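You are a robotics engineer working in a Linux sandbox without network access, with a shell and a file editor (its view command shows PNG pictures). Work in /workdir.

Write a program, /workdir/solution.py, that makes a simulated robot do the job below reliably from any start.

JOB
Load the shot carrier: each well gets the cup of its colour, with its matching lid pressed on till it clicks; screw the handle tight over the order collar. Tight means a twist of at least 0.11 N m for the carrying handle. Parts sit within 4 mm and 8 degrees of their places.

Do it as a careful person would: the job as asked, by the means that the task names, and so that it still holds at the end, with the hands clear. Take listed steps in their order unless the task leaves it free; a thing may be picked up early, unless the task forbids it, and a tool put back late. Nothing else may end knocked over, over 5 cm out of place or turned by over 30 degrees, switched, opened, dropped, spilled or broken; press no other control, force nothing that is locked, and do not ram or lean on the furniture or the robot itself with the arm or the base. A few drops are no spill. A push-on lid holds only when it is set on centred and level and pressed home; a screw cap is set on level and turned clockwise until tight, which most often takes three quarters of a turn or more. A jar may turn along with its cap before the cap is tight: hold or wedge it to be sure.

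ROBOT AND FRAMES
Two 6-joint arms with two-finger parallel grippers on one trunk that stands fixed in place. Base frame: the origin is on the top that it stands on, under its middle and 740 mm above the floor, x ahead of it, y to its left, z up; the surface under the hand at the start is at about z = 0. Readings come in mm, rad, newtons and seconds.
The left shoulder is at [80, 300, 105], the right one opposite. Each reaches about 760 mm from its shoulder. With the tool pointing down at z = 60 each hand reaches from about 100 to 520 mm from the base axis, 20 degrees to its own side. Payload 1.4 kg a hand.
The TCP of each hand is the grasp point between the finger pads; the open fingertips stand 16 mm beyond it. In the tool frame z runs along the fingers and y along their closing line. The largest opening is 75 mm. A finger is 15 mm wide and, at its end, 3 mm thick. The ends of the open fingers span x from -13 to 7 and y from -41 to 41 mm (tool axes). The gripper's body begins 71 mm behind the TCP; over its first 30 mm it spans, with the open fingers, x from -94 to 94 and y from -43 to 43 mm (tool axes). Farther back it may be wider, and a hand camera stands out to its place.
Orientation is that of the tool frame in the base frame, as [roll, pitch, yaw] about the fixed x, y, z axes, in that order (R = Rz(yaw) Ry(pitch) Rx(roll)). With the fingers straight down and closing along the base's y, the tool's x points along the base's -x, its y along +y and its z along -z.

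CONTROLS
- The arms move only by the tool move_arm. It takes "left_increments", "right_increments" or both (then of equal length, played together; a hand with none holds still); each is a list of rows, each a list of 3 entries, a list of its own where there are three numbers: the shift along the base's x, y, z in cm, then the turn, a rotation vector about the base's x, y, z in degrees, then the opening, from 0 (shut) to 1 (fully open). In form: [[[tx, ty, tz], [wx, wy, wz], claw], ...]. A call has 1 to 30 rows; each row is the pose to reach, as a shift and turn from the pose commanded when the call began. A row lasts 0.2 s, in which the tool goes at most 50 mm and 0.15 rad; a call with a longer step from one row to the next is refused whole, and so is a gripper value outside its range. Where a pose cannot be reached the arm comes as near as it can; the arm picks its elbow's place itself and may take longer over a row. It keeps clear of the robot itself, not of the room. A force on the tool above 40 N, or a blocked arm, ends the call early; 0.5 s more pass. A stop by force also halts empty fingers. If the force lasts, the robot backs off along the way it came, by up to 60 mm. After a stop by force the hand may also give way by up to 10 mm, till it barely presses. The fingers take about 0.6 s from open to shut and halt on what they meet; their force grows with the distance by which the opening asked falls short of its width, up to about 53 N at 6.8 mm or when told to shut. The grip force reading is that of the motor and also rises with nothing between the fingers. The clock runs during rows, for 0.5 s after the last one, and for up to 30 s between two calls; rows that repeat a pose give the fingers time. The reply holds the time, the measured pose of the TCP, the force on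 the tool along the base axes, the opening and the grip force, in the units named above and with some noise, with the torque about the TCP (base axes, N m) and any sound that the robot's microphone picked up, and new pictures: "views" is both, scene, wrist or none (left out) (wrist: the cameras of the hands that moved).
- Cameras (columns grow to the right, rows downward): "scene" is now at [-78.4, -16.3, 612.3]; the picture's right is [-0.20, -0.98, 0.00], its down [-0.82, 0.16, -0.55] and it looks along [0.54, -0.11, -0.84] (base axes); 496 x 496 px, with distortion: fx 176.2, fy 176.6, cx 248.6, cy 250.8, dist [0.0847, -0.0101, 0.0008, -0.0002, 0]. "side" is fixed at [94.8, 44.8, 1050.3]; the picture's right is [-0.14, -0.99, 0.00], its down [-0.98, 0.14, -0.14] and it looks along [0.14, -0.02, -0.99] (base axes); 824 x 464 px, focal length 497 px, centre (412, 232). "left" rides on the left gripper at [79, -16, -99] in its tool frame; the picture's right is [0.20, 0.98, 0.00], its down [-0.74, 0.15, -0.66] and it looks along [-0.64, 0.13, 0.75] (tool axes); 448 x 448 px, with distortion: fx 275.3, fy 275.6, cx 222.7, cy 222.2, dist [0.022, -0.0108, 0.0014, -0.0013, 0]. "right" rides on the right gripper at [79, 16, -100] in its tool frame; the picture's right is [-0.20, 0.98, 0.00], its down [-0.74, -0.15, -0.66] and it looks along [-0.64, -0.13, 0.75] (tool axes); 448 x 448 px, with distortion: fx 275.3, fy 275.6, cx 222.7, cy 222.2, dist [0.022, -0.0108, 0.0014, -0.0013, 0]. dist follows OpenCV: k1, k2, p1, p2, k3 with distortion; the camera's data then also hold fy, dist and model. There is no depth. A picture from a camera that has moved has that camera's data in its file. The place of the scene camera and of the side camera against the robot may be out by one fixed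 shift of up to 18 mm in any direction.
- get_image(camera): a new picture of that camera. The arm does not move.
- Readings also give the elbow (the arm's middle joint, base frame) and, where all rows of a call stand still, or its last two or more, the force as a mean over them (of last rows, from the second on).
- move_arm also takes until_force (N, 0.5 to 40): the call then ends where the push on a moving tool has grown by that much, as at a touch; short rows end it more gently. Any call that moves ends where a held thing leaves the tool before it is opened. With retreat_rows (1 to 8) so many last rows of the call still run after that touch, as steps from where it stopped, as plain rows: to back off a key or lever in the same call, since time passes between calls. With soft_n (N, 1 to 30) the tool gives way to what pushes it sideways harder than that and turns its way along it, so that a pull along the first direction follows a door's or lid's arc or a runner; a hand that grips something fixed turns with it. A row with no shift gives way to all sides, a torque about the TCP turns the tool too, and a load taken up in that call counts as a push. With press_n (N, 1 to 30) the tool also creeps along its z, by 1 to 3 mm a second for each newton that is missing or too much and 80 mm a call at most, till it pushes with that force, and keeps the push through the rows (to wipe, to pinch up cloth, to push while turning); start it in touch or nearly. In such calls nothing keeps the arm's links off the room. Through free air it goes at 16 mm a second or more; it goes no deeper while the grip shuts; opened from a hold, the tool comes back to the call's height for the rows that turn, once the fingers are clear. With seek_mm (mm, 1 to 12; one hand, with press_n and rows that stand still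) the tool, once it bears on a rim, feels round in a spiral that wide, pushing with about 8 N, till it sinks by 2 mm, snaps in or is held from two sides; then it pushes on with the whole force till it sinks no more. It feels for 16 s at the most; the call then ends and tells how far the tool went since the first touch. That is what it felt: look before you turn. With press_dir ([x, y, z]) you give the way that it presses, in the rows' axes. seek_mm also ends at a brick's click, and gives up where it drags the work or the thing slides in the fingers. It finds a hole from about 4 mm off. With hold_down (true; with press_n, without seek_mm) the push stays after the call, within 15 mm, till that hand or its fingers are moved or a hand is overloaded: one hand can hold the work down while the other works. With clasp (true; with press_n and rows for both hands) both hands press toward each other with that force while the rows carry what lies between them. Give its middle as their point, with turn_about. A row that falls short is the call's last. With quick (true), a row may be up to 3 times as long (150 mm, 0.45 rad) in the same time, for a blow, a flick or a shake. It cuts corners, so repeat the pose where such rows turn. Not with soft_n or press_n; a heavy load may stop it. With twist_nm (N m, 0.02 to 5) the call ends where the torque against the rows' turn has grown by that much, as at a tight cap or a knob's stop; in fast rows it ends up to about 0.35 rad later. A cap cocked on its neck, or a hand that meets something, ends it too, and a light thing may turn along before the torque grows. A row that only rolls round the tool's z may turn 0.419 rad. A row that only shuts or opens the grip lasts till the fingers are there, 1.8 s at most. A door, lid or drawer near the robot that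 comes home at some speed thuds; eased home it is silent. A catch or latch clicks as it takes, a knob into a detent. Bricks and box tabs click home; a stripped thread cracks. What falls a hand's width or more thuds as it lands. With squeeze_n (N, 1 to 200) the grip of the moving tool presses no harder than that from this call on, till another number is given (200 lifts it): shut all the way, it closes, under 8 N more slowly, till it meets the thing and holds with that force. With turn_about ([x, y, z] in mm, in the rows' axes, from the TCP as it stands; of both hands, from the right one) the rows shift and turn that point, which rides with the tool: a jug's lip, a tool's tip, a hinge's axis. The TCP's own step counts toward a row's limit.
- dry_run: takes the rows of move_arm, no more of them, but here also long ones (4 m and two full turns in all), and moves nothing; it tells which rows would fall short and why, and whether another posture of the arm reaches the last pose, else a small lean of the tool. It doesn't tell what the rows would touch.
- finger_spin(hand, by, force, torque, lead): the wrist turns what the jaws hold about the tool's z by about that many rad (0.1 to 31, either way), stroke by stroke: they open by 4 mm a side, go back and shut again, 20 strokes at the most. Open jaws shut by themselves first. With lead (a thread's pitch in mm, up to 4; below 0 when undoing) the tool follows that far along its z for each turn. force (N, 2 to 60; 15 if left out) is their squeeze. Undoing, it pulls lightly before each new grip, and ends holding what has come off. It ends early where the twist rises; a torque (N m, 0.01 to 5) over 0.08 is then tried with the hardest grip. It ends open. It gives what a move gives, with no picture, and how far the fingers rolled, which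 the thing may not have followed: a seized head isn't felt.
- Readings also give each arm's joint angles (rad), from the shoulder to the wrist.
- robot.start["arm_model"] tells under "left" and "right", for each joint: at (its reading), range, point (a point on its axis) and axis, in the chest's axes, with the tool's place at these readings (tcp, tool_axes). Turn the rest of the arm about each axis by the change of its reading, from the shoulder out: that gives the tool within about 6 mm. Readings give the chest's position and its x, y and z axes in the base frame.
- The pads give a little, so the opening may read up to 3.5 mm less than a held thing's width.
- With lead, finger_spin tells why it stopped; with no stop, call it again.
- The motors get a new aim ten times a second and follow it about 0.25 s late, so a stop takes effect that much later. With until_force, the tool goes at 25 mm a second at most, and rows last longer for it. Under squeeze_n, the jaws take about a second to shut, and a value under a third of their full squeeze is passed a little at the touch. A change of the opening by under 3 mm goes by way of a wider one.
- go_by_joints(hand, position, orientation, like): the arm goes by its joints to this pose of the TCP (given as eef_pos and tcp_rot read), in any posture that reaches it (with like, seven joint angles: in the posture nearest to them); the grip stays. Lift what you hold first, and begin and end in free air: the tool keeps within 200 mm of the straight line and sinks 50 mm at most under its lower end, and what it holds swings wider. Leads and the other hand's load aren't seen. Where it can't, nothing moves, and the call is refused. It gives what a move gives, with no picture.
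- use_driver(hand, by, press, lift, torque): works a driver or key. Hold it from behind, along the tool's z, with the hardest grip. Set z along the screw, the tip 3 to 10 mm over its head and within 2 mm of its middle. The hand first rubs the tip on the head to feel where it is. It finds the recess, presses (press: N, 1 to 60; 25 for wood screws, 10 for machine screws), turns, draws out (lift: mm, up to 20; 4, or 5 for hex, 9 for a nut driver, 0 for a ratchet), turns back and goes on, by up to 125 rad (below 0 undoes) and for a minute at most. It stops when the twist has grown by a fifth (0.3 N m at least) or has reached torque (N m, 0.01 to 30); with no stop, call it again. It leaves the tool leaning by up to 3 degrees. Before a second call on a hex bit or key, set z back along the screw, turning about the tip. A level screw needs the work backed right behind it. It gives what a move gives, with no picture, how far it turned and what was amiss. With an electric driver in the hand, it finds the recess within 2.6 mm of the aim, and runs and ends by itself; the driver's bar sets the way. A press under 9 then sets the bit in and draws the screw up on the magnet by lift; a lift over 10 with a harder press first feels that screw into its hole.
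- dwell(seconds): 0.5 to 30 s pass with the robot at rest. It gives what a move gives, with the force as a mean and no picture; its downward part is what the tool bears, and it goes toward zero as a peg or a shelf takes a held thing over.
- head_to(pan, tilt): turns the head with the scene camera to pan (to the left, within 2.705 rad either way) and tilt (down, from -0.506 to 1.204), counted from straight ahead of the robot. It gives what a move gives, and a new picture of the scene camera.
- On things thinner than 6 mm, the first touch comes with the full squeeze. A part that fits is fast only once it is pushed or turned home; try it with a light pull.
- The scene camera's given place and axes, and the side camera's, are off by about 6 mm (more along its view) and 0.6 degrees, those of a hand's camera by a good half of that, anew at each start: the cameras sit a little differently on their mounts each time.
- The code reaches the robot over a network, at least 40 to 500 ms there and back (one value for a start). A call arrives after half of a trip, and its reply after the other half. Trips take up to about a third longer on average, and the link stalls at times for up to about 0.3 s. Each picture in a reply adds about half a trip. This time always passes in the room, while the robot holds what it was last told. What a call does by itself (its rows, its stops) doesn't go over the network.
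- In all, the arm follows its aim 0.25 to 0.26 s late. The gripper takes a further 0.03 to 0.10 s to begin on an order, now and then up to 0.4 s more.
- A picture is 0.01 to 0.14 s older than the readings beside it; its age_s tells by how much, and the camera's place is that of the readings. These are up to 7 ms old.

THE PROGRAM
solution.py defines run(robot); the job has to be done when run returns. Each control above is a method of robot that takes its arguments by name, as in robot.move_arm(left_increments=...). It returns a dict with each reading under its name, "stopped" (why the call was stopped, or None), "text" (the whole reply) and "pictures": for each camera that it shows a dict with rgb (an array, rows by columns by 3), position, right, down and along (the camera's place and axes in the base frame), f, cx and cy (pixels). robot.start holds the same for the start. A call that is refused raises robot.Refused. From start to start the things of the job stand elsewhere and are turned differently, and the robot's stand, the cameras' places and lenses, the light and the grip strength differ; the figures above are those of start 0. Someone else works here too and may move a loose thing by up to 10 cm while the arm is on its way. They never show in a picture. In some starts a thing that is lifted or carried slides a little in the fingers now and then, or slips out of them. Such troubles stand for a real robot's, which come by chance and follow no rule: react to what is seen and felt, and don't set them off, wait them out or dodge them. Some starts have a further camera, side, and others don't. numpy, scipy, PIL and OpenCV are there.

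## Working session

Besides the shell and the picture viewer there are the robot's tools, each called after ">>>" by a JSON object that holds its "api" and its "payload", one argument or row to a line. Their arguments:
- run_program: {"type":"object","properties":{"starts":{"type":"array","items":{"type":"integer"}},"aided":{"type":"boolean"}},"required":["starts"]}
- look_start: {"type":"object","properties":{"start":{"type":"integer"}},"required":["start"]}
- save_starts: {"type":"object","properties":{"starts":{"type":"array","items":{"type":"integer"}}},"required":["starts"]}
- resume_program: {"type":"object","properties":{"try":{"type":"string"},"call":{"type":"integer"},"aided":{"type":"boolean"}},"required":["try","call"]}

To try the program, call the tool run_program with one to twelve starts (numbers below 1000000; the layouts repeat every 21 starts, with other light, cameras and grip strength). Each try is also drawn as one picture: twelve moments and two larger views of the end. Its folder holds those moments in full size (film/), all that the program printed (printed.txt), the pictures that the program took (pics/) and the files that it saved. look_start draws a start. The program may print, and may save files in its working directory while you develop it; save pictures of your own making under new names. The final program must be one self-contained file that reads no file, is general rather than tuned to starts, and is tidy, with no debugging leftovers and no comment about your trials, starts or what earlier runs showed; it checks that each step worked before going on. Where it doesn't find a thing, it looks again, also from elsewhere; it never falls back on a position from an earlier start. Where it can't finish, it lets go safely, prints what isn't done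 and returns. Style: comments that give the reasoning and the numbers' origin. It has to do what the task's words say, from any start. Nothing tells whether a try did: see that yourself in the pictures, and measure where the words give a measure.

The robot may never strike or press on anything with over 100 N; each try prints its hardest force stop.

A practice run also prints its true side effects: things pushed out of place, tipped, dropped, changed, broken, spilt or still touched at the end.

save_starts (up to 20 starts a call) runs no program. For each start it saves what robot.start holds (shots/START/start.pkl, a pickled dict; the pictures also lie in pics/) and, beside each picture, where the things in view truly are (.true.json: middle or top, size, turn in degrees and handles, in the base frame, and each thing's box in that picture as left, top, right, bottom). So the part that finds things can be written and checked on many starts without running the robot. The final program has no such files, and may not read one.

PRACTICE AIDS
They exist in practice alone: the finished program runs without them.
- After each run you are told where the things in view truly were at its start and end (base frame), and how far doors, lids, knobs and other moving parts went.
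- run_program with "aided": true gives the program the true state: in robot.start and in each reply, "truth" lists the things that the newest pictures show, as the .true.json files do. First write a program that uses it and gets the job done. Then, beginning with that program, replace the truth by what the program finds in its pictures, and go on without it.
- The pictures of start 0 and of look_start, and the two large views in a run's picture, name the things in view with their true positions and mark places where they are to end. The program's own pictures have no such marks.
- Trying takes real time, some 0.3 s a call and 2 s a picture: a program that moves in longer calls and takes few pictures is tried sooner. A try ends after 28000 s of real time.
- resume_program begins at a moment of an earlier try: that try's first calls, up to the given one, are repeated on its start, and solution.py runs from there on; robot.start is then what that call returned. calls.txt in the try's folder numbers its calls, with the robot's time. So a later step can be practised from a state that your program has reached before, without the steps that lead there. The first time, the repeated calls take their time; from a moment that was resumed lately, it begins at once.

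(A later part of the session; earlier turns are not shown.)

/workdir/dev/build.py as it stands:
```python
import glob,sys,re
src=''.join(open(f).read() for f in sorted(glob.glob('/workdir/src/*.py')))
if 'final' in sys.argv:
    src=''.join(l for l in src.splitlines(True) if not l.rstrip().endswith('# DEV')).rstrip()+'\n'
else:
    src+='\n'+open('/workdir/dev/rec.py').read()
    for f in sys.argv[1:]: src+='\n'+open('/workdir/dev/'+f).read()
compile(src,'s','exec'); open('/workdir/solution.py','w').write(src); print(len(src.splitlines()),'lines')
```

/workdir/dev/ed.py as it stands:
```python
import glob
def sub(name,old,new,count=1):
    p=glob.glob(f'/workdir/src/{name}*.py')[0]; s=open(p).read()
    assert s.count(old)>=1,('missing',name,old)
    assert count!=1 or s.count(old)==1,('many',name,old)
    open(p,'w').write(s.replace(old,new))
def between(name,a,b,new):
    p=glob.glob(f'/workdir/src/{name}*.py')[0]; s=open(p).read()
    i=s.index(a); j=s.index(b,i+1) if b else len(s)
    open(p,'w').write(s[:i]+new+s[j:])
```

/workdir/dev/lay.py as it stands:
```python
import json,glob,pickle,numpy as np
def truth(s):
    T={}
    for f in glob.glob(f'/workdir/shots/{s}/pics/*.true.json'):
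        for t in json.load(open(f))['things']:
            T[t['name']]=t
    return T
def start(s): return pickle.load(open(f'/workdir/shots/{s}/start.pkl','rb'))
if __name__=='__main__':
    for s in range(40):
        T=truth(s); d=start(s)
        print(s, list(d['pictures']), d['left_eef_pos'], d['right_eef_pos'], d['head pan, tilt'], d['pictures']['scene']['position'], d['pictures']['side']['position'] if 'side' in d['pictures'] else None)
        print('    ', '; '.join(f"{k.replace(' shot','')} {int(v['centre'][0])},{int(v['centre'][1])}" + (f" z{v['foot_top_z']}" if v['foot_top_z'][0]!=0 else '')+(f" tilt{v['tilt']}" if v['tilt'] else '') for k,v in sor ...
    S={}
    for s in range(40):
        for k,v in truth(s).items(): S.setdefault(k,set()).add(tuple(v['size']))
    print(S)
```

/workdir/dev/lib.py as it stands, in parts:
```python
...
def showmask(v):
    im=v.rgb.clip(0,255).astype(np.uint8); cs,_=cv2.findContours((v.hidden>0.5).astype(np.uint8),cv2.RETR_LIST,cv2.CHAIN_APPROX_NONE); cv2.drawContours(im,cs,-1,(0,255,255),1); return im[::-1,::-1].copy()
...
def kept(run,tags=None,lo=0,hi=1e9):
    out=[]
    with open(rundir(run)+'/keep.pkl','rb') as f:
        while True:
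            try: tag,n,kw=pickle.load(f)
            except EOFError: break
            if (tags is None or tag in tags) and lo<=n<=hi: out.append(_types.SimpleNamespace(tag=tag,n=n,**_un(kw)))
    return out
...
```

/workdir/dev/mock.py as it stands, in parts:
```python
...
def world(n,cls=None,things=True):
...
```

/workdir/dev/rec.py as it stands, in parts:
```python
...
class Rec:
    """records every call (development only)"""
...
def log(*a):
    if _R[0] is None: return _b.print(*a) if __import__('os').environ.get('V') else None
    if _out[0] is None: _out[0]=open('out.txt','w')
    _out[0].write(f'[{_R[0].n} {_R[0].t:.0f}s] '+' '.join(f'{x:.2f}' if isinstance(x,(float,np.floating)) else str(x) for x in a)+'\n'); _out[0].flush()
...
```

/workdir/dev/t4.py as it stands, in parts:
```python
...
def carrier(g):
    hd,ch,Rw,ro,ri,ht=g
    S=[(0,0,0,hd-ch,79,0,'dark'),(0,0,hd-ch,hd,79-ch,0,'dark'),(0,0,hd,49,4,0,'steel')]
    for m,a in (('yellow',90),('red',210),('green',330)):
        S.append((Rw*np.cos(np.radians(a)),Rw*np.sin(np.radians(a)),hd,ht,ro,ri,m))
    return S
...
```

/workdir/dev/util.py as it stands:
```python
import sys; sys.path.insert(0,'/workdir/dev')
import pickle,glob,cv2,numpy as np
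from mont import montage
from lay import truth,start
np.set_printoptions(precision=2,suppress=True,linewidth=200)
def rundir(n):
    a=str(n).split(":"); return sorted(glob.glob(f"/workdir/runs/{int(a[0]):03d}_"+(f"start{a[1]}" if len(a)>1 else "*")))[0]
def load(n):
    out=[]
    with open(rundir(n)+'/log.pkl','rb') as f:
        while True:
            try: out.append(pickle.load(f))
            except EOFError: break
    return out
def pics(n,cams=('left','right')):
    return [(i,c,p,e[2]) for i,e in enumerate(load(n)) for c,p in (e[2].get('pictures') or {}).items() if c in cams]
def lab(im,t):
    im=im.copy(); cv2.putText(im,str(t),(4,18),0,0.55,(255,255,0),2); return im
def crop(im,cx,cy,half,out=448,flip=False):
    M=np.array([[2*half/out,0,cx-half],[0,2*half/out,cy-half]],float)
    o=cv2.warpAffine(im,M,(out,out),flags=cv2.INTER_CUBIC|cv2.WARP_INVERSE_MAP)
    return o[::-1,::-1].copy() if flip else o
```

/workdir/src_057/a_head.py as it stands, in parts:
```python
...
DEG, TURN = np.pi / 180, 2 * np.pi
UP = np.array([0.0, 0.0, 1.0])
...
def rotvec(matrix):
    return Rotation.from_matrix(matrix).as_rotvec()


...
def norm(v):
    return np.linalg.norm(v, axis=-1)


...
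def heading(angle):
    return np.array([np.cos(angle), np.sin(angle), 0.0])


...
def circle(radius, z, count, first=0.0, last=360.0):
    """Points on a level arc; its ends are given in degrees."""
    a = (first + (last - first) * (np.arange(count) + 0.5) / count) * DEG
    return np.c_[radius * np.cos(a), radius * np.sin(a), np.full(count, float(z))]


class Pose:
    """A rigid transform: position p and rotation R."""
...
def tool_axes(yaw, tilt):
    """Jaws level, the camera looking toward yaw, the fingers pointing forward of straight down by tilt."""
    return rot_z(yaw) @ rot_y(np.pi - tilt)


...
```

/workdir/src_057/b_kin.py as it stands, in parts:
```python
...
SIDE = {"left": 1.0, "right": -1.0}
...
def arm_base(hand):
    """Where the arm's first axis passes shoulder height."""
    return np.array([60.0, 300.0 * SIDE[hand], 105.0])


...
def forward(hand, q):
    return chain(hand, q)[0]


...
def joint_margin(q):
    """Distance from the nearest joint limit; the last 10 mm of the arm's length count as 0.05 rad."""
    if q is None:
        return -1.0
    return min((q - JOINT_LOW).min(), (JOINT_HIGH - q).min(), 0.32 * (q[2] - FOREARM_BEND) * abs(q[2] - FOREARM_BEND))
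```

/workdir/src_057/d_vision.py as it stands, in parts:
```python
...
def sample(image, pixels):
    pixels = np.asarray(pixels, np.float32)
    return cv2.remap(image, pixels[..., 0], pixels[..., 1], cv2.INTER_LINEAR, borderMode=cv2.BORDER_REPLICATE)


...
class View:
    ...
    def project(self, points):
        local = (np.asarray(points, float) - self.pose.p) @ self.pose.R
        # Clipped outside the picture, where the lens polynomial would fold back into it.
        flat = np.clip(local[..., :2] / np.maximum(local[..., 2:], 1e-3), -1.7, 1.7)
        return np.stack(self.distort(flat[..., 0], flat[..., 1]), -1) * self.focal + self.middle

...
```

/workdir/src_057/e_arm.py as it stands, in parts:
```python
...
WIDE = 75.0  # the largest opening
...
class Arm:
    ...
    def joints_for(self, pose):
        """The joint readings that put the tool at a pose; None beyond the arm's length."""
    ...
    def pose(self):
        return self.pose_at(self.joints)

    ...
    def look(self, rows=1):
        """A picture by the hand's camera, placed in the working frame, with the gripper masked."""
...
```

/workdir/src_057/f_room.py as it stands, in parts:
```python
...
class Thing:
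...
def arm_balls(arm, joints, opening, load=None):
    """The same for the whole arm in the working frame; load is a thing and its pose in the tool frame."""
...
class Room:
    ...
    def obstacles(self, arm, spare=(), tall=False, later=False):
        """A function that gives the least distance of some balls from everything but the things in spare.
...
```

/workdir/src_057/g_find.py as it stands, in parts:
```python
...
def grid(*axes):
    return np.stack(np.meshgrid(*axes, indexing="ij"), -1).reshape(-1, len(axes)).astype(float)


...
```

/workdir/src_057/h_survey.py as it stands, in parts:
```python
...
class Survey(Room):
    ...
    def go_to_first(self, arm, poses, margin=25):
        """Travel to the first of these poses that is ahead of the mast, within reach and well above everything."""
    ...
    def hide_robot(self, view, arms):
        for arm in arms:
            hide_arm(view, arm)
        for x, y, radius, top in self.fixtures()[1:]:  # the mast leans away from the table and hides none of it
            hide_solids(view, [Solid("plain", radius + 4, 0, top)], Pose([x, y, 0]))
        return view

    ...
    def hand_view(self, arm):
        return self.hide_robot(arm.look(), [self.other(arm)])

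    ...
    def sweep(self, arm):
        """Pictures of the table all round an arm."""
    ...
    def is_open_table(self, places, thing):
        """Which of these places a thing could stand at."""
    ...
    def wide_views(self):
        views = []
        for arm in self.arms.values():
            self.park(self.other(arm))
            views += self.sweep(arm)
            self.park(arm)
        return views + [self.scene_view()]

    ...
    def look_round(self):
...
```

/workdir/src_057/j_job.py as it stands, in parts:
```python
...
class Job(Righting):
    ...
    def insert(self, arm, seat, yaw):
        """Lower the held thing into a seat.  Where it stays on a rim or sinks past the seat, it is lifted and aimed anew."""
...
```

View /workdir/out/m.png

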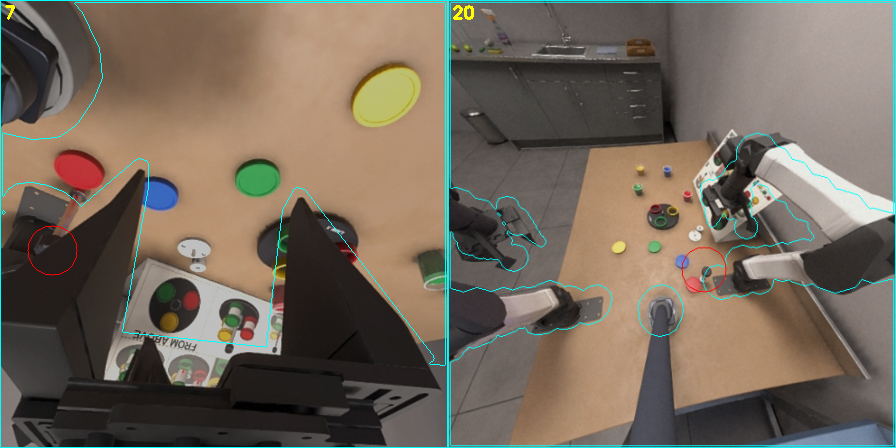

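```bash
cd /workdir/dev && cat > t98.py <<'EOF'
from mock import *
import multiprocessing as mp
xs,ys=np.arange(860,-41,-10),np.arange(700,-701,-10); G=grid(xs,ys,[0])
ALL=[(k,np.r_[t['centre'][:2],0]) for n in range(21) for k,t in truth(n).items() if k not in('leaflet','shot carrier') and 'blue' not in k]
def cover(views,P,z):
    c=0
    for v in views:
        p=P+z*UP; c=c+((sample(v.hidden,v.project(p)[None])[0]<0.3)&((p-v.pose.p)@v.pose.R[:,2]>0)&(norm(p-v.pose.p)<520))
    return c
def one(n):
    job=world(n,Job); views=job.wide_views()[:-1]; out=[]
    for z,kind in ((10,'lid'),(96,'handle')):
        c=cover(views,G,z).clip(0,3); th=Thing(kind,None,[0,0,0]); keep,job.things=job.things,{}; free=job.is_open_table(G,th); job.things=keep
        im=np.array([(0,0,255),(0,200,255),(0,200,0),(0,120,0)],np.uint8)[c]; im[~free]=90
        im=cv2.resize(im.reshape(len(xs),len(ys),3),None,fx=3,fy=3,interpolation=0)
        for k,p in ALL:
            if ('handle' in k)==(kind=='handle'): cv2.circle(im,(int((700-p[1])*.3+1),int((860-p[0])*.3+1)),2,(255,255,255),-1)
        out.append(lab(im,f'{n} z{z} {len(views)}'))
    return np.vstack(out)
if __name__=='__main__':
    with mp.Pool(2) as P: cv2.imwrite('/workdir/out/m.png',np.hstack(P.map(one,list(map(int,sys.argv[1:])))))
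EOF
python3 - <<'EOF'
import sys; sys.path.insert(0,'/workdir/dev')
from lay import truth
for n in range(21):
    T=truth(n); print(n,T['leaflet']['centre'][:2],T['leaflet']['yaw'],T['carrying handle']['centre'][:2],end=' | ')
EOF
python3 t98.py 0 1 10
```

```text
0 [644.0, 41.0] -91.0 [248.0, -291.0] | 1 [444.0, -357.0] -180.0 [87.0, -160.0] | 2 [630.0, 2.0] -89.0 [143.0, -219.0] | 3 [598.0, 15.0] -93.0 [129.0, 9.0] | 4 [658.0, -87.0] -88.0 [314.0, -20.0] | 5 [660.0, -72.0] -92.0 [299.0, -428.0] | 6 [608.0, 29.0] -92.0 [443.0, 99.0] | 7 [658.0, -16.0] -91.0 [273.0, -206.0] | 8 [566.0, -117.0] -138.0 [51.0, -136.0] | 9 [659.0, 60.0] -90.0 [430.0, 22.0] | 10 [659.0, -40.0] -90.0 [517.0, -69.0] | 11 [634.0, 88.0] -43.0 [535.0, -171.0] | 12 [609.0, -40.0] -90.0 [252.0, 74.0] | 13 [649.0, 7.0] -88.0 [218.0, -193.0] | 14 [659.0, 10.0] -90.0 [398.0, -175.0] | 15 [666.0, 36.0] -91.0 [533.0, -263.0] | 16 [641.0, -23.0] -91.0 [201.0, -62.0] | 17 [659.0, 10.0] -90.0 [490.0, -341.0] | 18 [631.0, 125.0] -84.0 [395.0, -231.0] | 19 [655.0, 80.0] -89.0 [484.0, -328.0] | 20 [659.0, 60.0] -90.0 [488.0, 216.0] | 
```

View /workdir/out/m.png

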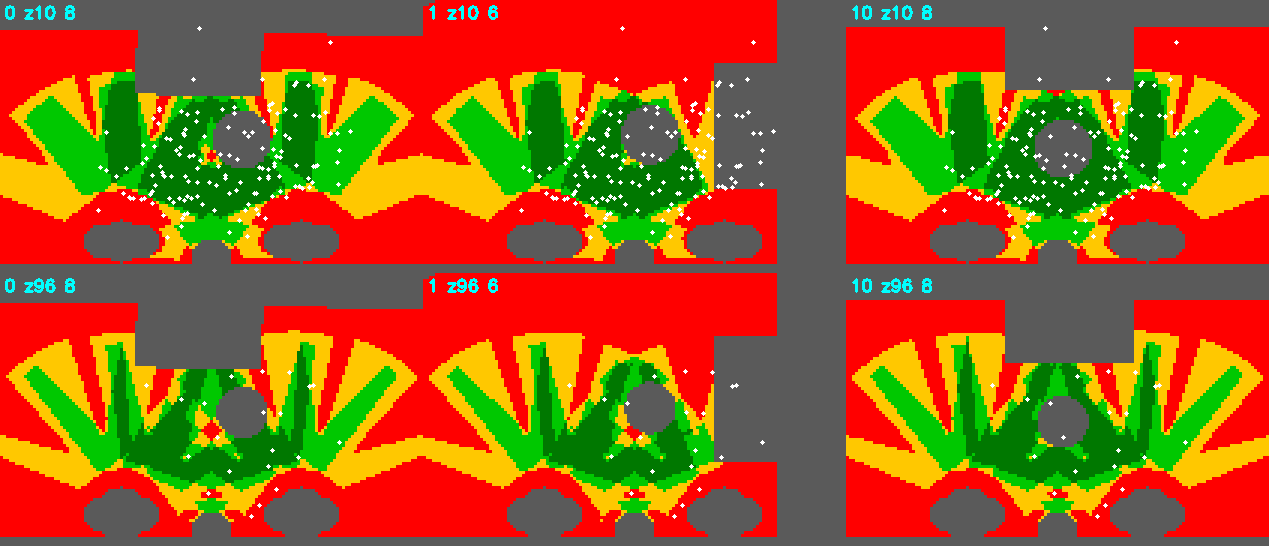

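```bash
cd /workdir/dev && cat > t99.py <<'EOF'
from t98 import *
job=world(0,Job); arm=job.arms['right']; foot=arm_base('right')*[1,1,0]; job.things={}
r=norm(G-foot); b=np.arctan2(*(G-foot).T[1::-1])/DEG
P=G[job.is_open_table(G,Thing('lid',None,[0,0,0]))&(r<200)&(b>-40)]
gap=job.obstacles(arm,tall=True); v0=arm.look(); R=[]
for radius,z,turn,tilt in itertools.product((140,170,200,230,260),(170,200,240,280),(0,-45,45,-90,90),(-40,-30,-20,-10,0,10)):
    vs=[]
    for bearing in (65,35,5,-25):
        pose=Pose(foot+radius*heading(bearing*DEG)+z*UP,tool_axes((bearing+turn)*DEG,tilt*DEG)); q=arm.joints_for(pose)
        if joint_margin(q)>0.1 and gap(arm_balls(arm,q,WIDE))>25:
            v=copy.copy(v0); v.hidden=v0.hidden.copy(); v.pose=pose*arm.mount; vs.append(job.hide_robot(v,[])); m=joint_margin(q); g=gap(arm_balls(arm,q,WIDE))
    if vs: R.append(((cover(vs,P,10)>0).mean(),(cover(vs,P,96)>0).mean(),(cover(vs,P,10)>1).mean(),(cover(vs,P,96)>1).mean(),len(vs),radius,z,turn,tilt,m,g))
R.sort(key=lambda r:-sum(r[:4]))
print(np.array(R[:16])); print(np.array([r for r in R if r[7]==0][:12]))
EOF
time python3 t99.py
```

```text
[[  0.72   0.71   0.48   0.47   4.   200.   170.   -45.    10.     0.12  50.16]
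 [  0.62   0.73   0.44   0.56   4.   170.   170.     0.    10.     0.13  50.16]
 [  0.68   0.73   0.39   0.37   4.   200.   170.    45.    10.     0.12  50.16]
 [  0.59   0.56   0.33   0.28   4.   230.   170.   -45.    10.     0.14  50.16]
 [  0.37   0.52   0.22   0.32   4.   200.   170.     0.    10.     0.17  50.16]
 [  0.43   0.5    0.17   0.14   4.   230.   170.    45.    10.     0.14  50.16]
 [  0.43   0.35   0.14   0.08   4.   260.   170.   -45.    10.     0.15  50.16]
 [  0.12   0.29   0.02   0.1    4.   230.   170.     0.    10.     0.19  50.16]
 [  0.18   0.23   0.02   0.     4.   260.   170.    45.    10.     0.15  50.16]
 [  0.     0.03   0.     0.     4.   260.   170.     0.    10.     0.2   50.16]]
[[  0.62   0.73   0.44   0.56   4.   170.   170.     0.    10.     0.13  50.16]
 [  0.37   0.52   0.22   0.32   4.   200.   170.     0.    10.     0.17  50.16]
 [  0.12   0.29   0.02   0.1    4.   230.   170.     0.    10.     0.19  50.16]
 [  0.     0.03   0.     0.     4.   260.   170.     0.    10.     0.2   50.16]]
real	0m0.928s
user	0m0.949s
sys	0m0.051s
```

```bash
cd /workdir/dev && sed -i 's/itertools.product((140.*/itertools.product((110,125,140,155,170,185,200),(150,165,180),(0,-30,-45,-60,45,-90,90),(0,5,10,15,20,25)):/; s/joint_margin(q)>0.1 /joint_margin(q)>0.09 /' t99.py && python3 t99.py
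```

```text
[[  0.93   0.86   0.79   0.74   4.   110.   150.     0.    15.     0.13  27.94]
 [  0.92   0.86   0.77   0.75   4.   125.   150.     0.    10.     0.12  30.16]
 [  0.9    0.86   0.75   0.73   4.   140.   150.     0.     5.     0.11  30.53]
 [  0.96   0.89   0.74   0.62   4.   155.   150.    45.     5.     0.1   30.53]
 [  0.86   0.87   0.68   0.78   4.   110.   165.     0.    20.     0.12  28.5 ]
 [  0.86   0.85   0.7    0.76   4.   125.   150.     0.    15.     0.16  29.89]
 [  0.84   0.87   0.67   0.77   4.   125.   165.     0.    15.     0.11  35.  ]
 [  0.85   0.86   0.7    0.69   4.   140.   150.   -30.     5.     0.1   30.53]
 [  0.85   0.85   0.68   0.72   4.   140.   150.     0.    10.     0.15  30.16]
 [  0.92   0.88   0.69   0.6    4.   155.   150.    45.    10.     0.14  30.16]
 [  0.83   0.86   0.66   0.74   4.   140.   165.     0.    10.     0.1   45.16]
 [  0.81   0.85   0.63   0.76   4.   125.   150.     0.    20.     0.21  29.73]
 [  0.83   0.85   0.67   0.69   4.   140.   150.   -30.    10.     0.13  30.16]
 [  0.78   0.86   0.6    0.79   4.   110.   165.     0.    25.     0.15  26.43]
 [  0.83   0.84   0.67   0.67   4.   155.   150.   -30.     5.     0.12  30.53]
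 [  0.77   0.86   0.59   0.76   4.   125.   165.     0.    20.     0.16  36.34]]
[[  0.93   0.86   0.79   0.74   4.   110.   150.     0.    15.     0.13  27.94]
 [  0.92   0.86   0.77   0.75   4.   125.   150.     0.    10.     0.12  30.16]
 [  0.9    0.86   0.75   0.73   4.   140.   150.     0.     5.     0.11  30.53]
 [  0.86   0.87   0.68   0.78   4.   110.   165.     0.    20.     0.12  28.5 ]
 [  0.86   0.85   0.7    0.76   4.   125.   150.     0.    15.     0.16  29.89]
 [  0.84   0.87   0.67   0.77   4.   125.   165.     0.    15.     0.11  35.  ]
 [  0.85   0.85   0.68   0.72   4.   140.   150.     0.    10.     0.15  30.16]
 [  0.83   0.86   0.66   0.74   4.   140.   165.     0.    10.     0.1   45.16]
 [  0.81   0.85   0.63   0.76   4.   125.   150.     0.    20.     0.21  29.73]
 [  0.78   0.86   0.6    0.79   4.   110.   165.     0.    25.     0.15  26.43]
 [  0.77   0.86   0.59   0.76   4.   125.   165.     0.    20.     0.16  36.34]
 [  0.83   0.82   0.66   0.67   4.   155.   150.     0.     5.     0.13  30.53]]
```

```bash
cd /workdir/dev && cat > e1.py <<'EOF'
from ed import *
between('h_','    def sweep(self, arm):','    def is_open_table','''    def sweep(self, arm):
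        """Pictures of the table all round an arm.  Those on the way back show what stands within 17 cm of its foot."""
        foot = arm_base(arm.hand) * [1, 1, 0]
        far, near = ((215, 180, 10), (215, 180, 17), (160, 180, 20)), ((140, 155, 10), (140, 160, 16), (155, 165, 20))
        views = []
        for turn, choices in zip((-65, -35, -5, 25, 10, -20, -50, -80), [far] * 4 + [near] * 4):
            bearing = SIDE[arm.hand] * turn * DEG
            if self.go_to_first(arm, [Pose(foot + radius * heading(bearing) + height * UP, tool_axes(bearing, tilt * DEG))
                                      for radius, height, tilt in choices]):
                views.append(self.hand_view(arm))
        return views

''')
EOF
python3 e1.py; python3 t98.py 0 1 8; cat > x15.py <<'EOF'
def run(robot):
    robot=Rec(robot); job=Job(robot)
    try:
        job.look_round()
        for arm in job.arms.values():
            foot=arm_base(arm.hand)*[1,1,0]; b=np.arctan2(*(arm.pose.p-foot)[1::-1])
            for r,z,t in ((125,155,10),(110,155,15),(95,155,20),(110,140,15)):
                g=forward(arm.hand,arm.joints_for(Pose(foot+r*heading(b)+z*UP,tool_axes(b,t*DEG))))
                row=[((g.p-arm.command.p)/10).tolist(),(rotvec(g.R@arm.command.R.T)/DEG).tolist(),1]
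                log('dry',r,z,t,robot._r.dry_run(**{arm.hand+'_increments':[row]})['text'][:200])
    except Exception as e: log(_tb.format_exc()); print('END',e)
EOF
python3 build.py x15.py
```

```text
2135 lines
```

View /workdir/out/m.png

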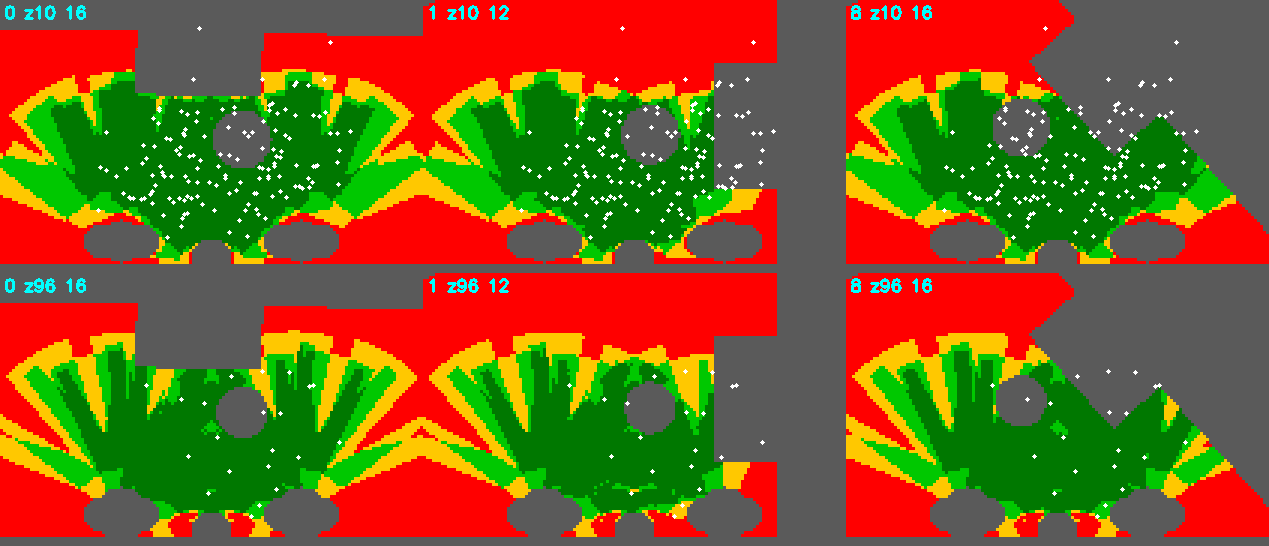

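>>> {"api": "run_program", "payload": {
  "starts": [3046,3032,3047],
  "aided": true
}}

```text
start 3046: the program ran to its end; ended at 204 s after 95 calls; force stops 0; side effects: none; picture: runs/060_start3046/film.png
truly, at the start (base frame, mm): shot carrier middle [415.0, -53.0, 25.0], turned -169.0 degrees; green shot cup middle [600.0, 57.0, 26.0], turned -107.0 degrees; yellow shot cup middle [767.0, 37.0, 26.0], turned -104.0 degrees; red shot cup middle [511.0, -194.0, 26.0], turned -122.0 degrees; order collar middle [309.0, -210.0, 10.0], turned 114.0 degrees; green shot lid middle [255.0, 5.0, 6.0], turned -146.0 degrees; yellow shot lid middle [276.0, 154.0, 6.0], turned -166.0 degrees; red shot lid middle [76.0, -123.0, 6.0], turned -44.0 degrees; carrying handle middle [87.0, -160.0, 52.0], turned 127.0 degrees; leaflet middle [444.0, -357.0, 133.0], turned -180.0 degrees; blue shot lid middle [170.0, -100.0, 6.0], turned 180.0 degrees; blue shot cup middle [730.0, -120.0, 26.0], turned 180.0 degrees
truly, at the end (base frame, mm): shot carrier middle [415.0, -53.0, 25.0], turned -169.0 degrees; green shot cup middle [600.0, 57.0, 26.0], turned -107.0 degrees; yellow shot cup middle [767.0, 37.0, 26.0], turned -104.0 degrees; red shot cup middle [511.0, -194.0, 26.0], turned -122.0 degrees; order collar middle [309.0, -210.0, 10.0], turned 114.0 degrees; green shot lid middle [255.0, 5.0, 6.0], turned -146.0 degrees; yellow shot lid middle [276.0, 154.0, 6.0], turned -166.0 degrees; red shot lid middle [76.0, -123.0, 6.0], turned -44.0 degrees; carrying handle middle [87.0, -160.0, 52.0], turned 127.0 degrees; blue shot lid middle [170.0, -100.0, 6.0], turned 180.0 degrees; leaflet middle [444.0, -357.0, 133.0], turned -180.0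 degrees; blue shot cup middle [730.0, -120.0, 26.0], turned 180.0 degrees

start 3032: the program ran to its end; ended at 183 s after 86 calls; force stops 0; side effects: none; picture: runs/060_start3032/film.png
truly, at the start (base frame, mm): shot carrier middle [439.0, 121.0, 25.0], turned -49.0 degrees; green shot cup middle [327.0, 36.0, 26.0], turned -6.0 degrees; yellow shot cup middle [320.0, 230.0, 26.0], turned 175.0 degrees; red shot cup middle [423.0, 347.0, 26.0], turned 84.0 degrees; order collar middle [332.0, -88.0, 10.0], turned 16.0 degrees; green shot lid middle [230.0, -84.0, 6.0], turned -111.0 degrees; yellow shot lid middle [202.0, 137.0, 6.0], turned -136.0 degrees; red shot lid middle [110.0, 99.0, 6.0], turned -64.0 degrees; carrying handle middle [51.0, -136.0, 52.0], turned -106.0 degrees; blue shot lid middle [191.0, -163.0, 6.0], turned -135.0 degrees; blue shot cup middle [601.0, 219.0, 26.0], turned -135.0 degrees; leaflet middle [566.0, -117.0, 133.0], turned -138.0 degrees
truly, at the end (base frame, mm): shot carrier middle [439.0, 121.0, 25.0], turned -49.0 degrees; green shot cup middle [327.0, 36.0, 26.0], turned -6.0 degrees; yellow shot cup middle [320.0, 230.0, 26.0], turned 175.0 degrees; red shot cup middle [423.0, 347.0, 26.0], turned 84.0 degrees; order collar middle [332.0, -88.0, 10.0], turned 16.0 degrees; green shot lid middle [230.0, -84.0, 6.0], turned -111.0 degrees; yellow shot lid middle [202.0, 137.0, 6.0], turned -136.0 degrees; red shot lid middle [110.0, 99.0, 6.0], turned -64.0 degrees; carrying handle middle [51.0, -136.0, 52.0], turned -106.0 degrees; blue shot lid middle [191.0, -163.0, 6.0], turned -135.0 degrees; blue shot cup middle [601.0, 219.0, 26.0], turned -135.0 degrees

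start 3047: the program ran to its end; ended at 236 s after 92 calls; force stops 0; side effects: none; picture: runs/060_start3047/film.png
truly, at the start (base frame, mm): shot carrier middle [402.0, -62.0, 25.0], turned -76.0 degrees; green shot cup middle [183.0, -126.0, 26.0], turned 92.0 degrees; yellow shot cup middle [398.0, 135.0, 26.0], turned 12.0 degrees; red shot cup middle [336.0, 215.0, 26.0], turned -108.0 degrees; order collar middle [413.0, -248.0, 10.0], turned -150.0 degrees; green shot lid middle [274.0, 133.0, 6.0], turned -95.0 degrees; yellow shot lid middle [226.0, -233.0, 6.0], turned -86.0 degrees; red shot lid middle [254.0, -338.0, 6.0], turned 111.0 degrees; carrying handle middle [143.0, -219.0, 52.0], turned -147.0 degrees; blue shot cup middle [420.0, 230.0, 26.0], turned -90.0 degrees; blue shot lid middle [400.0, -330.0, 6.0], turned -90.0 degrees; leaflet middle [630.0, 2.0, 133.0], turned -89.0 degrees
truly, at the end (base frame, mm): shot carrier middle [402.0, -62.0, 25.0], turned -76.0 degrees; green shot cup middle [183.0, -126.0, 26.0], turned 92.0 degrees; yellow shot cup middle [398.0, 135.0, 26.0], turned 12.0 degrees; red shot cup middle [336.0, 215.0, 26.0], turned -108.0 degrees; order collar middle [413.0, -248.0, 10.0], turned -150.0 degrees; green shot lid middle [274.0, 133.0, 6.0], turned -95.0 degrees; yellow shot lid middle [226.0, -233.0, 6.0], turned -86.0 degrees; red shot lid middle [254.0, -338.0, 6.0], turned 111.0 degrees; carrying handle middle [143.0, -219.0, 52.0], turned -147.0 degrees; blue shot cup middle [420.0, 230.0, 26.0], turned -90.0 degrees; blue shot lid middle [400.0, -330.0, 6.0], turned -90.0 degrees; leaflet middle [630.0, 2.0, 133.0], turned -89.0 degrees
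```

```bash
cd /workdir/dev && ./o 60 "settle|calibrat|carrier|leaflet" | cut -c1-170; cat > t97.py <<'EOF'
from lib import *
rows=[]
for run,p in (('60:3046',[92,-150,0]),('60:3032',None),('60:3047',None)):
    k=kept(run,['survey'])[0]; T=truth(int(run[3:])%21); p=np.r_[np.array(T['carrying handle']['centre'][:2])-T['shot carrier']['centre'][:2],0]+k.job.carrier.p
    h=Thing('handle',None,p); ims=[]
    for i,v in enumerate(k.views[:-1]):
        px=v.project(h.place+96*UP); z=(h.place+96*UP-v.pose.p)@v.pose.R[:,2]
        if z>0 and (px>0).all() and (px<v.rgb.shape[0]).all():
            im=showmask(v)[::-1,::-1].copy(); cv2.circle(im,tuple(px.astype(int)),25,(255,0,0),1); ims.append(lab(cv2.resize(im,(280,280)),i))
    ims=ims[-5:]; rows.append(np.hstack(ims+[ims[0]*0]*(5-len(ims))))
cv2.imwrite('/workdir/out/m.png',np.vstack(rows)[...,::-1])
EOF
python3 t97.py
```

```text
== /workdir/runs/060_start3032/out.txt
[72 157s] found yellow lid [220. 147. 0.] 1.04 T[0 -1 0] t0
[72 157s] found green lid [250. -74. 0.] 1.03 T[2 0 0] t0
[72 157s] found red lid [127. 107. 0.] 1.00 T[2 0 0] t0
[72 157s] found blue lid [211. -153. 0.] 0.97 T[3 -1 0] t0
[72 157s] found collar [353. -76. 0.] 0.94 T[1 0 0] t0
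[72 157s] found stand [347. -129. 0.] 0.93 
[72 157s] found green cup [345. 48. 0.] 0.90 T[1 0 0] t0
[72 157s] found yellow cup [336. 240. 0.] 0.84 T[0 1 0] t0
[72 157s] found handle [71. -131. 0.] 0.80 T[3 2 0] t0
[72 157s] found red cup [435. 356. 0.] 0.70 T[2 4 0] t0
[72 157s] found blue cup [615. 233. 0.] 0.70 T[3 2 0] t0
[78 181s] seek red cup 0 3 [438. 361. 0.] 0.97 T[-1 -1 0] t0
[78 181s] dry 125 155 10 every row is in reach
[78 181s] dry 110 155 15 every row is in reach
[78 181s] dry 95 155 20 every row is in reach
[78 181s] dry 110 140 15 every row is in reach
[78 181s] dry 125 155 10 every row is in reach
[78 181s] dry 110 155 15 every row is in reach
[78 181s] dry 95 155 20 every row is in reach
[78 181s] dry 110 140 15 every row is in reach
== /workdir/runs/060_start3046/out.txt
[61 122s] found green lid [259. 13. 0.] 1.09 T[0 2 0] t0
[61 122s] found blue lid [175. -92. 0.] 1.02 T[0 2 0] t0
[61 122s] found stand [287. -174. 0.] 1.00 
[61 122s] found collar [315. -201. 0.] 1.01 T[-2 1 0] t0
[61 122s] found yellow lid [279. 161. 0.] 0.99 T[2 3 0] t0
[61 122s] found red lid [80. -114. 0.] 0.87 T[1 1 0] t0
[61 122s] found green cup [602. 66. 0.] 0.76 T[3 0 0] t0
[61 122s] found red cup [515. -184. 0.] 0.64 T[0 -1 0] t0
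[61 122s] found handle [92. -151. 0.] 0.59 T[-1 1 0] t0
[61 122s] found blue cup [730. -108. 0.] 0.56 T[5 -3 0] t0
[61 122s] found yellow cup [764. 47. 0.] 0.56 T[8 -2 0] t0
[68 148s] seek green cup 0 3 [603. 68. 0.] 0.85 T[2 -2 0] t0
[75 167s] seek red cup 0 3 [514. -185. 0.] 0.85 T[1 0 0] t0
[80 184s] seek handle 0 2 [94. -156. 0.] 0.97 T[-3 6 0] t0
[87 204s] seek yellow cup 0 3 [771. 50. 0.] 0.81 T[1 -5 0] t0
[87 204s] dry 125 155 10 every row is in reach
[87 204s] dry 110 155 15 every row is in reach
[87 204s] dry 95 155 20 every row is in reach
[87 204s] dry 110 140 15 every row is in reach
[87 204s] dry 125 155 10 every row is in reach
[87 204s] dry 110 155 15 every row is in reach
[87 204s] dry 95 155 20 every row is in reach
[87 204s] dry 110 140 15 every row is in reach
== /workdir/runs/060_start3047/out.txt
[72 184s] found green lid [283. 124. 0.] 1.07 T[0 0 0] t0
[72 184s] found collar [412. -262. 0.] 1.03 T[1 2 0] t0
[72 184s] found stand [483. -235. 0.] 1.02 
[72 184s] found red lid [252. -348. 0.] 1.01 T[0 1 0] t0
[72 184s] found yellow lid [227. -242. 0.] 0.94 T[0 2 0] t0
[72 184s] found blue lid [397. -341. 0.] 0.94 T[2 0 0] t0
[72 184s] found handle [143. -225. 0.] 0.93 T[1 0 0] t0
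[72 184s] found green cup [187. -133. 0.] 0.87 T[-1 0 0] t0
[72 184s] found red cup [345. 203. 0.] 0.75 T[2 2 0] t0
[72 184s] found yellow cup [405. 123. 0.] 0.75 T[1 0 0] t0
[72 184s] found blue cup [429. 215. 0.] 0.69 T[2 3 0] t0
[78 212s] seek red cup 0 3 [346. 204. 0.] 1.00 T[0 1 0] t0
[84 231s] seek yellow cup 0 3 [408. 123. 0.] 0.99 T[-1 0 0] t0
[84 231s] dry 125 155 10 every row is in reach
[84 231s] dry 110 155 15 every row is in reach
[84 231s] dry 95 155 20 every row is in reach
[84 231s] dry 110 140 15 every row is in reach
[84 231s] dry 125 155 10 every row is in reach
[84 231s] dry 110 155 15 every row is in reach
[84 231s] dry 95 155 20 every row is in reach
[84 231s] dry 110 140 15 every row is in reach
```

View /workdir/out/m.png

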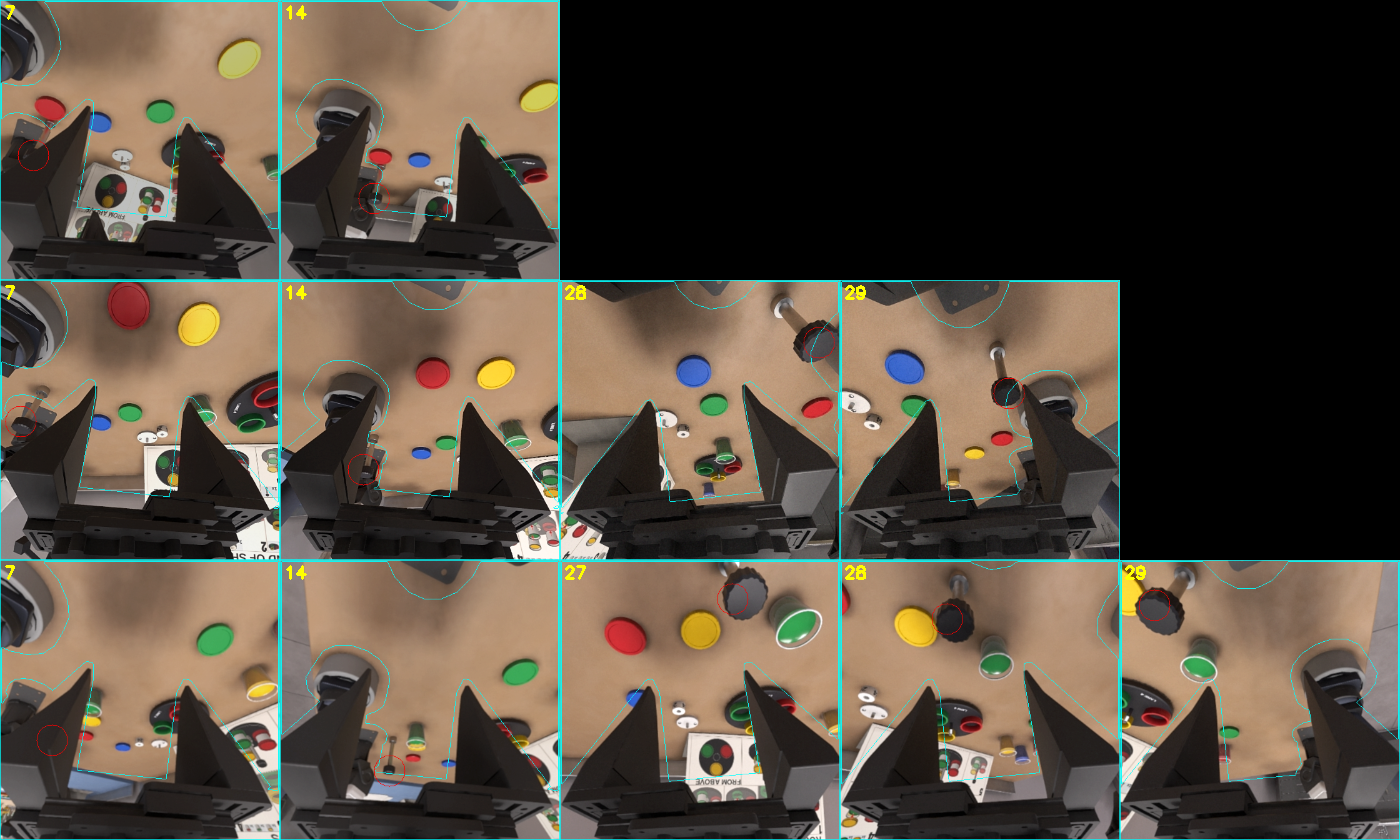

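```bash
cd /workdir/dev && cat > t97.py <<'EOF'
from lib import *
for run in ('60:3046','57:3046'):
    k=kept(run,['survey'])[0]; job=k.job; arm=job.arms['right']; foot=arm_base('right')*[1,1,0]; gap=job.obstacles(arm,tall=True); print(job.leaflet.p,len(k.views))
    for b in (20,50,80):
        print(b,end=': ')
        for r,z,t in ((140,155,10),(140,160,16),(155,165,20),(155,150,5),(170,150,3),(170,155,6),(185,150,0),(185,155,5)):
            q=arm.joints_for(Pose(foot+r*heading(b*DEG)+z*UP,tool_axes(b*DEG,t*DEG))); print(f'{r},{t}: {joint_margin(q):.2f}/{gap(arm_balls(arm,q,75)):.0f}',end='  ')
        print()
EOF
python3 t97.py
```

```text
[ 451.75 -255.75    0.  ] 26
20: 140,10: 0.14/33  140,16: 0.17/34  155,20: 0.23/38  155,5: 0.15/31  170,3: 0.15/31  170,6: 0.16/35  185,0: 0.14/31  185,5: 0.17/36  
50: 140,10: 0.15/14  140,16: 0.19/-6  155,20: 0.24/-7  155,5: 0.16/31  170,3: 0.16/31  170,6: 0.17/35  185,0: 0.14/31  185,5: 0.18/36  
80: 140,10: 0.17/0  140,16: 0.21/-24  155,20: 0.26/-25  155,5: 0.17/31  170,3: 0.17/30  170,6: 0.18/33  185,0: 0.15/19  185,5: 0.19/23  
[ 447.25 -255.75    0.  ] 21
20: 140,10: 0.15/28  140,16: 0.18/29  155,20: 0.24/32  155,5: 0.15/29  170,3: 0.16/31  170,6: 0.17/35  185,0: 0.14/31  185,5: 0.18/36  
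50: 140,10: 0.15/12  140,16: 0.18/-7  155,20: 0.24/-8  155,5: 0.15/31  170,3: 0.16/31  170,6: 0.17/35  185,0: 0.14/31  185,5: 0.18/36  
80: 140,10: 0.17/-7  140,16: 0.20/-32  155,20: 0.26/-33  155,5: 0.17/26  170,3: 0.17/31  170,6: 0.18/35  185,0: 0.15/22  185,5: 0.19/27  
```

```bash
cd /workdir/dev && cat > e1.py <<'EOF'
from ed import *
sub('h_','((140, 155, 10), (140, 160, 16), (155, 165, 20))','((140, 155, 10), (155, 150, 5), (170, 155, 6))')
EOF
python3 e1.py; cat > x15.py <<'EOF'
def run(robot):
    robot=Rec(robot); job=Job(robot)
    try: job.look_round()
    except Exception as e: log(_tb.format_exc()); print('END',e)
EOF
python3 build.py x15.py
```

```text
2128 lines
```

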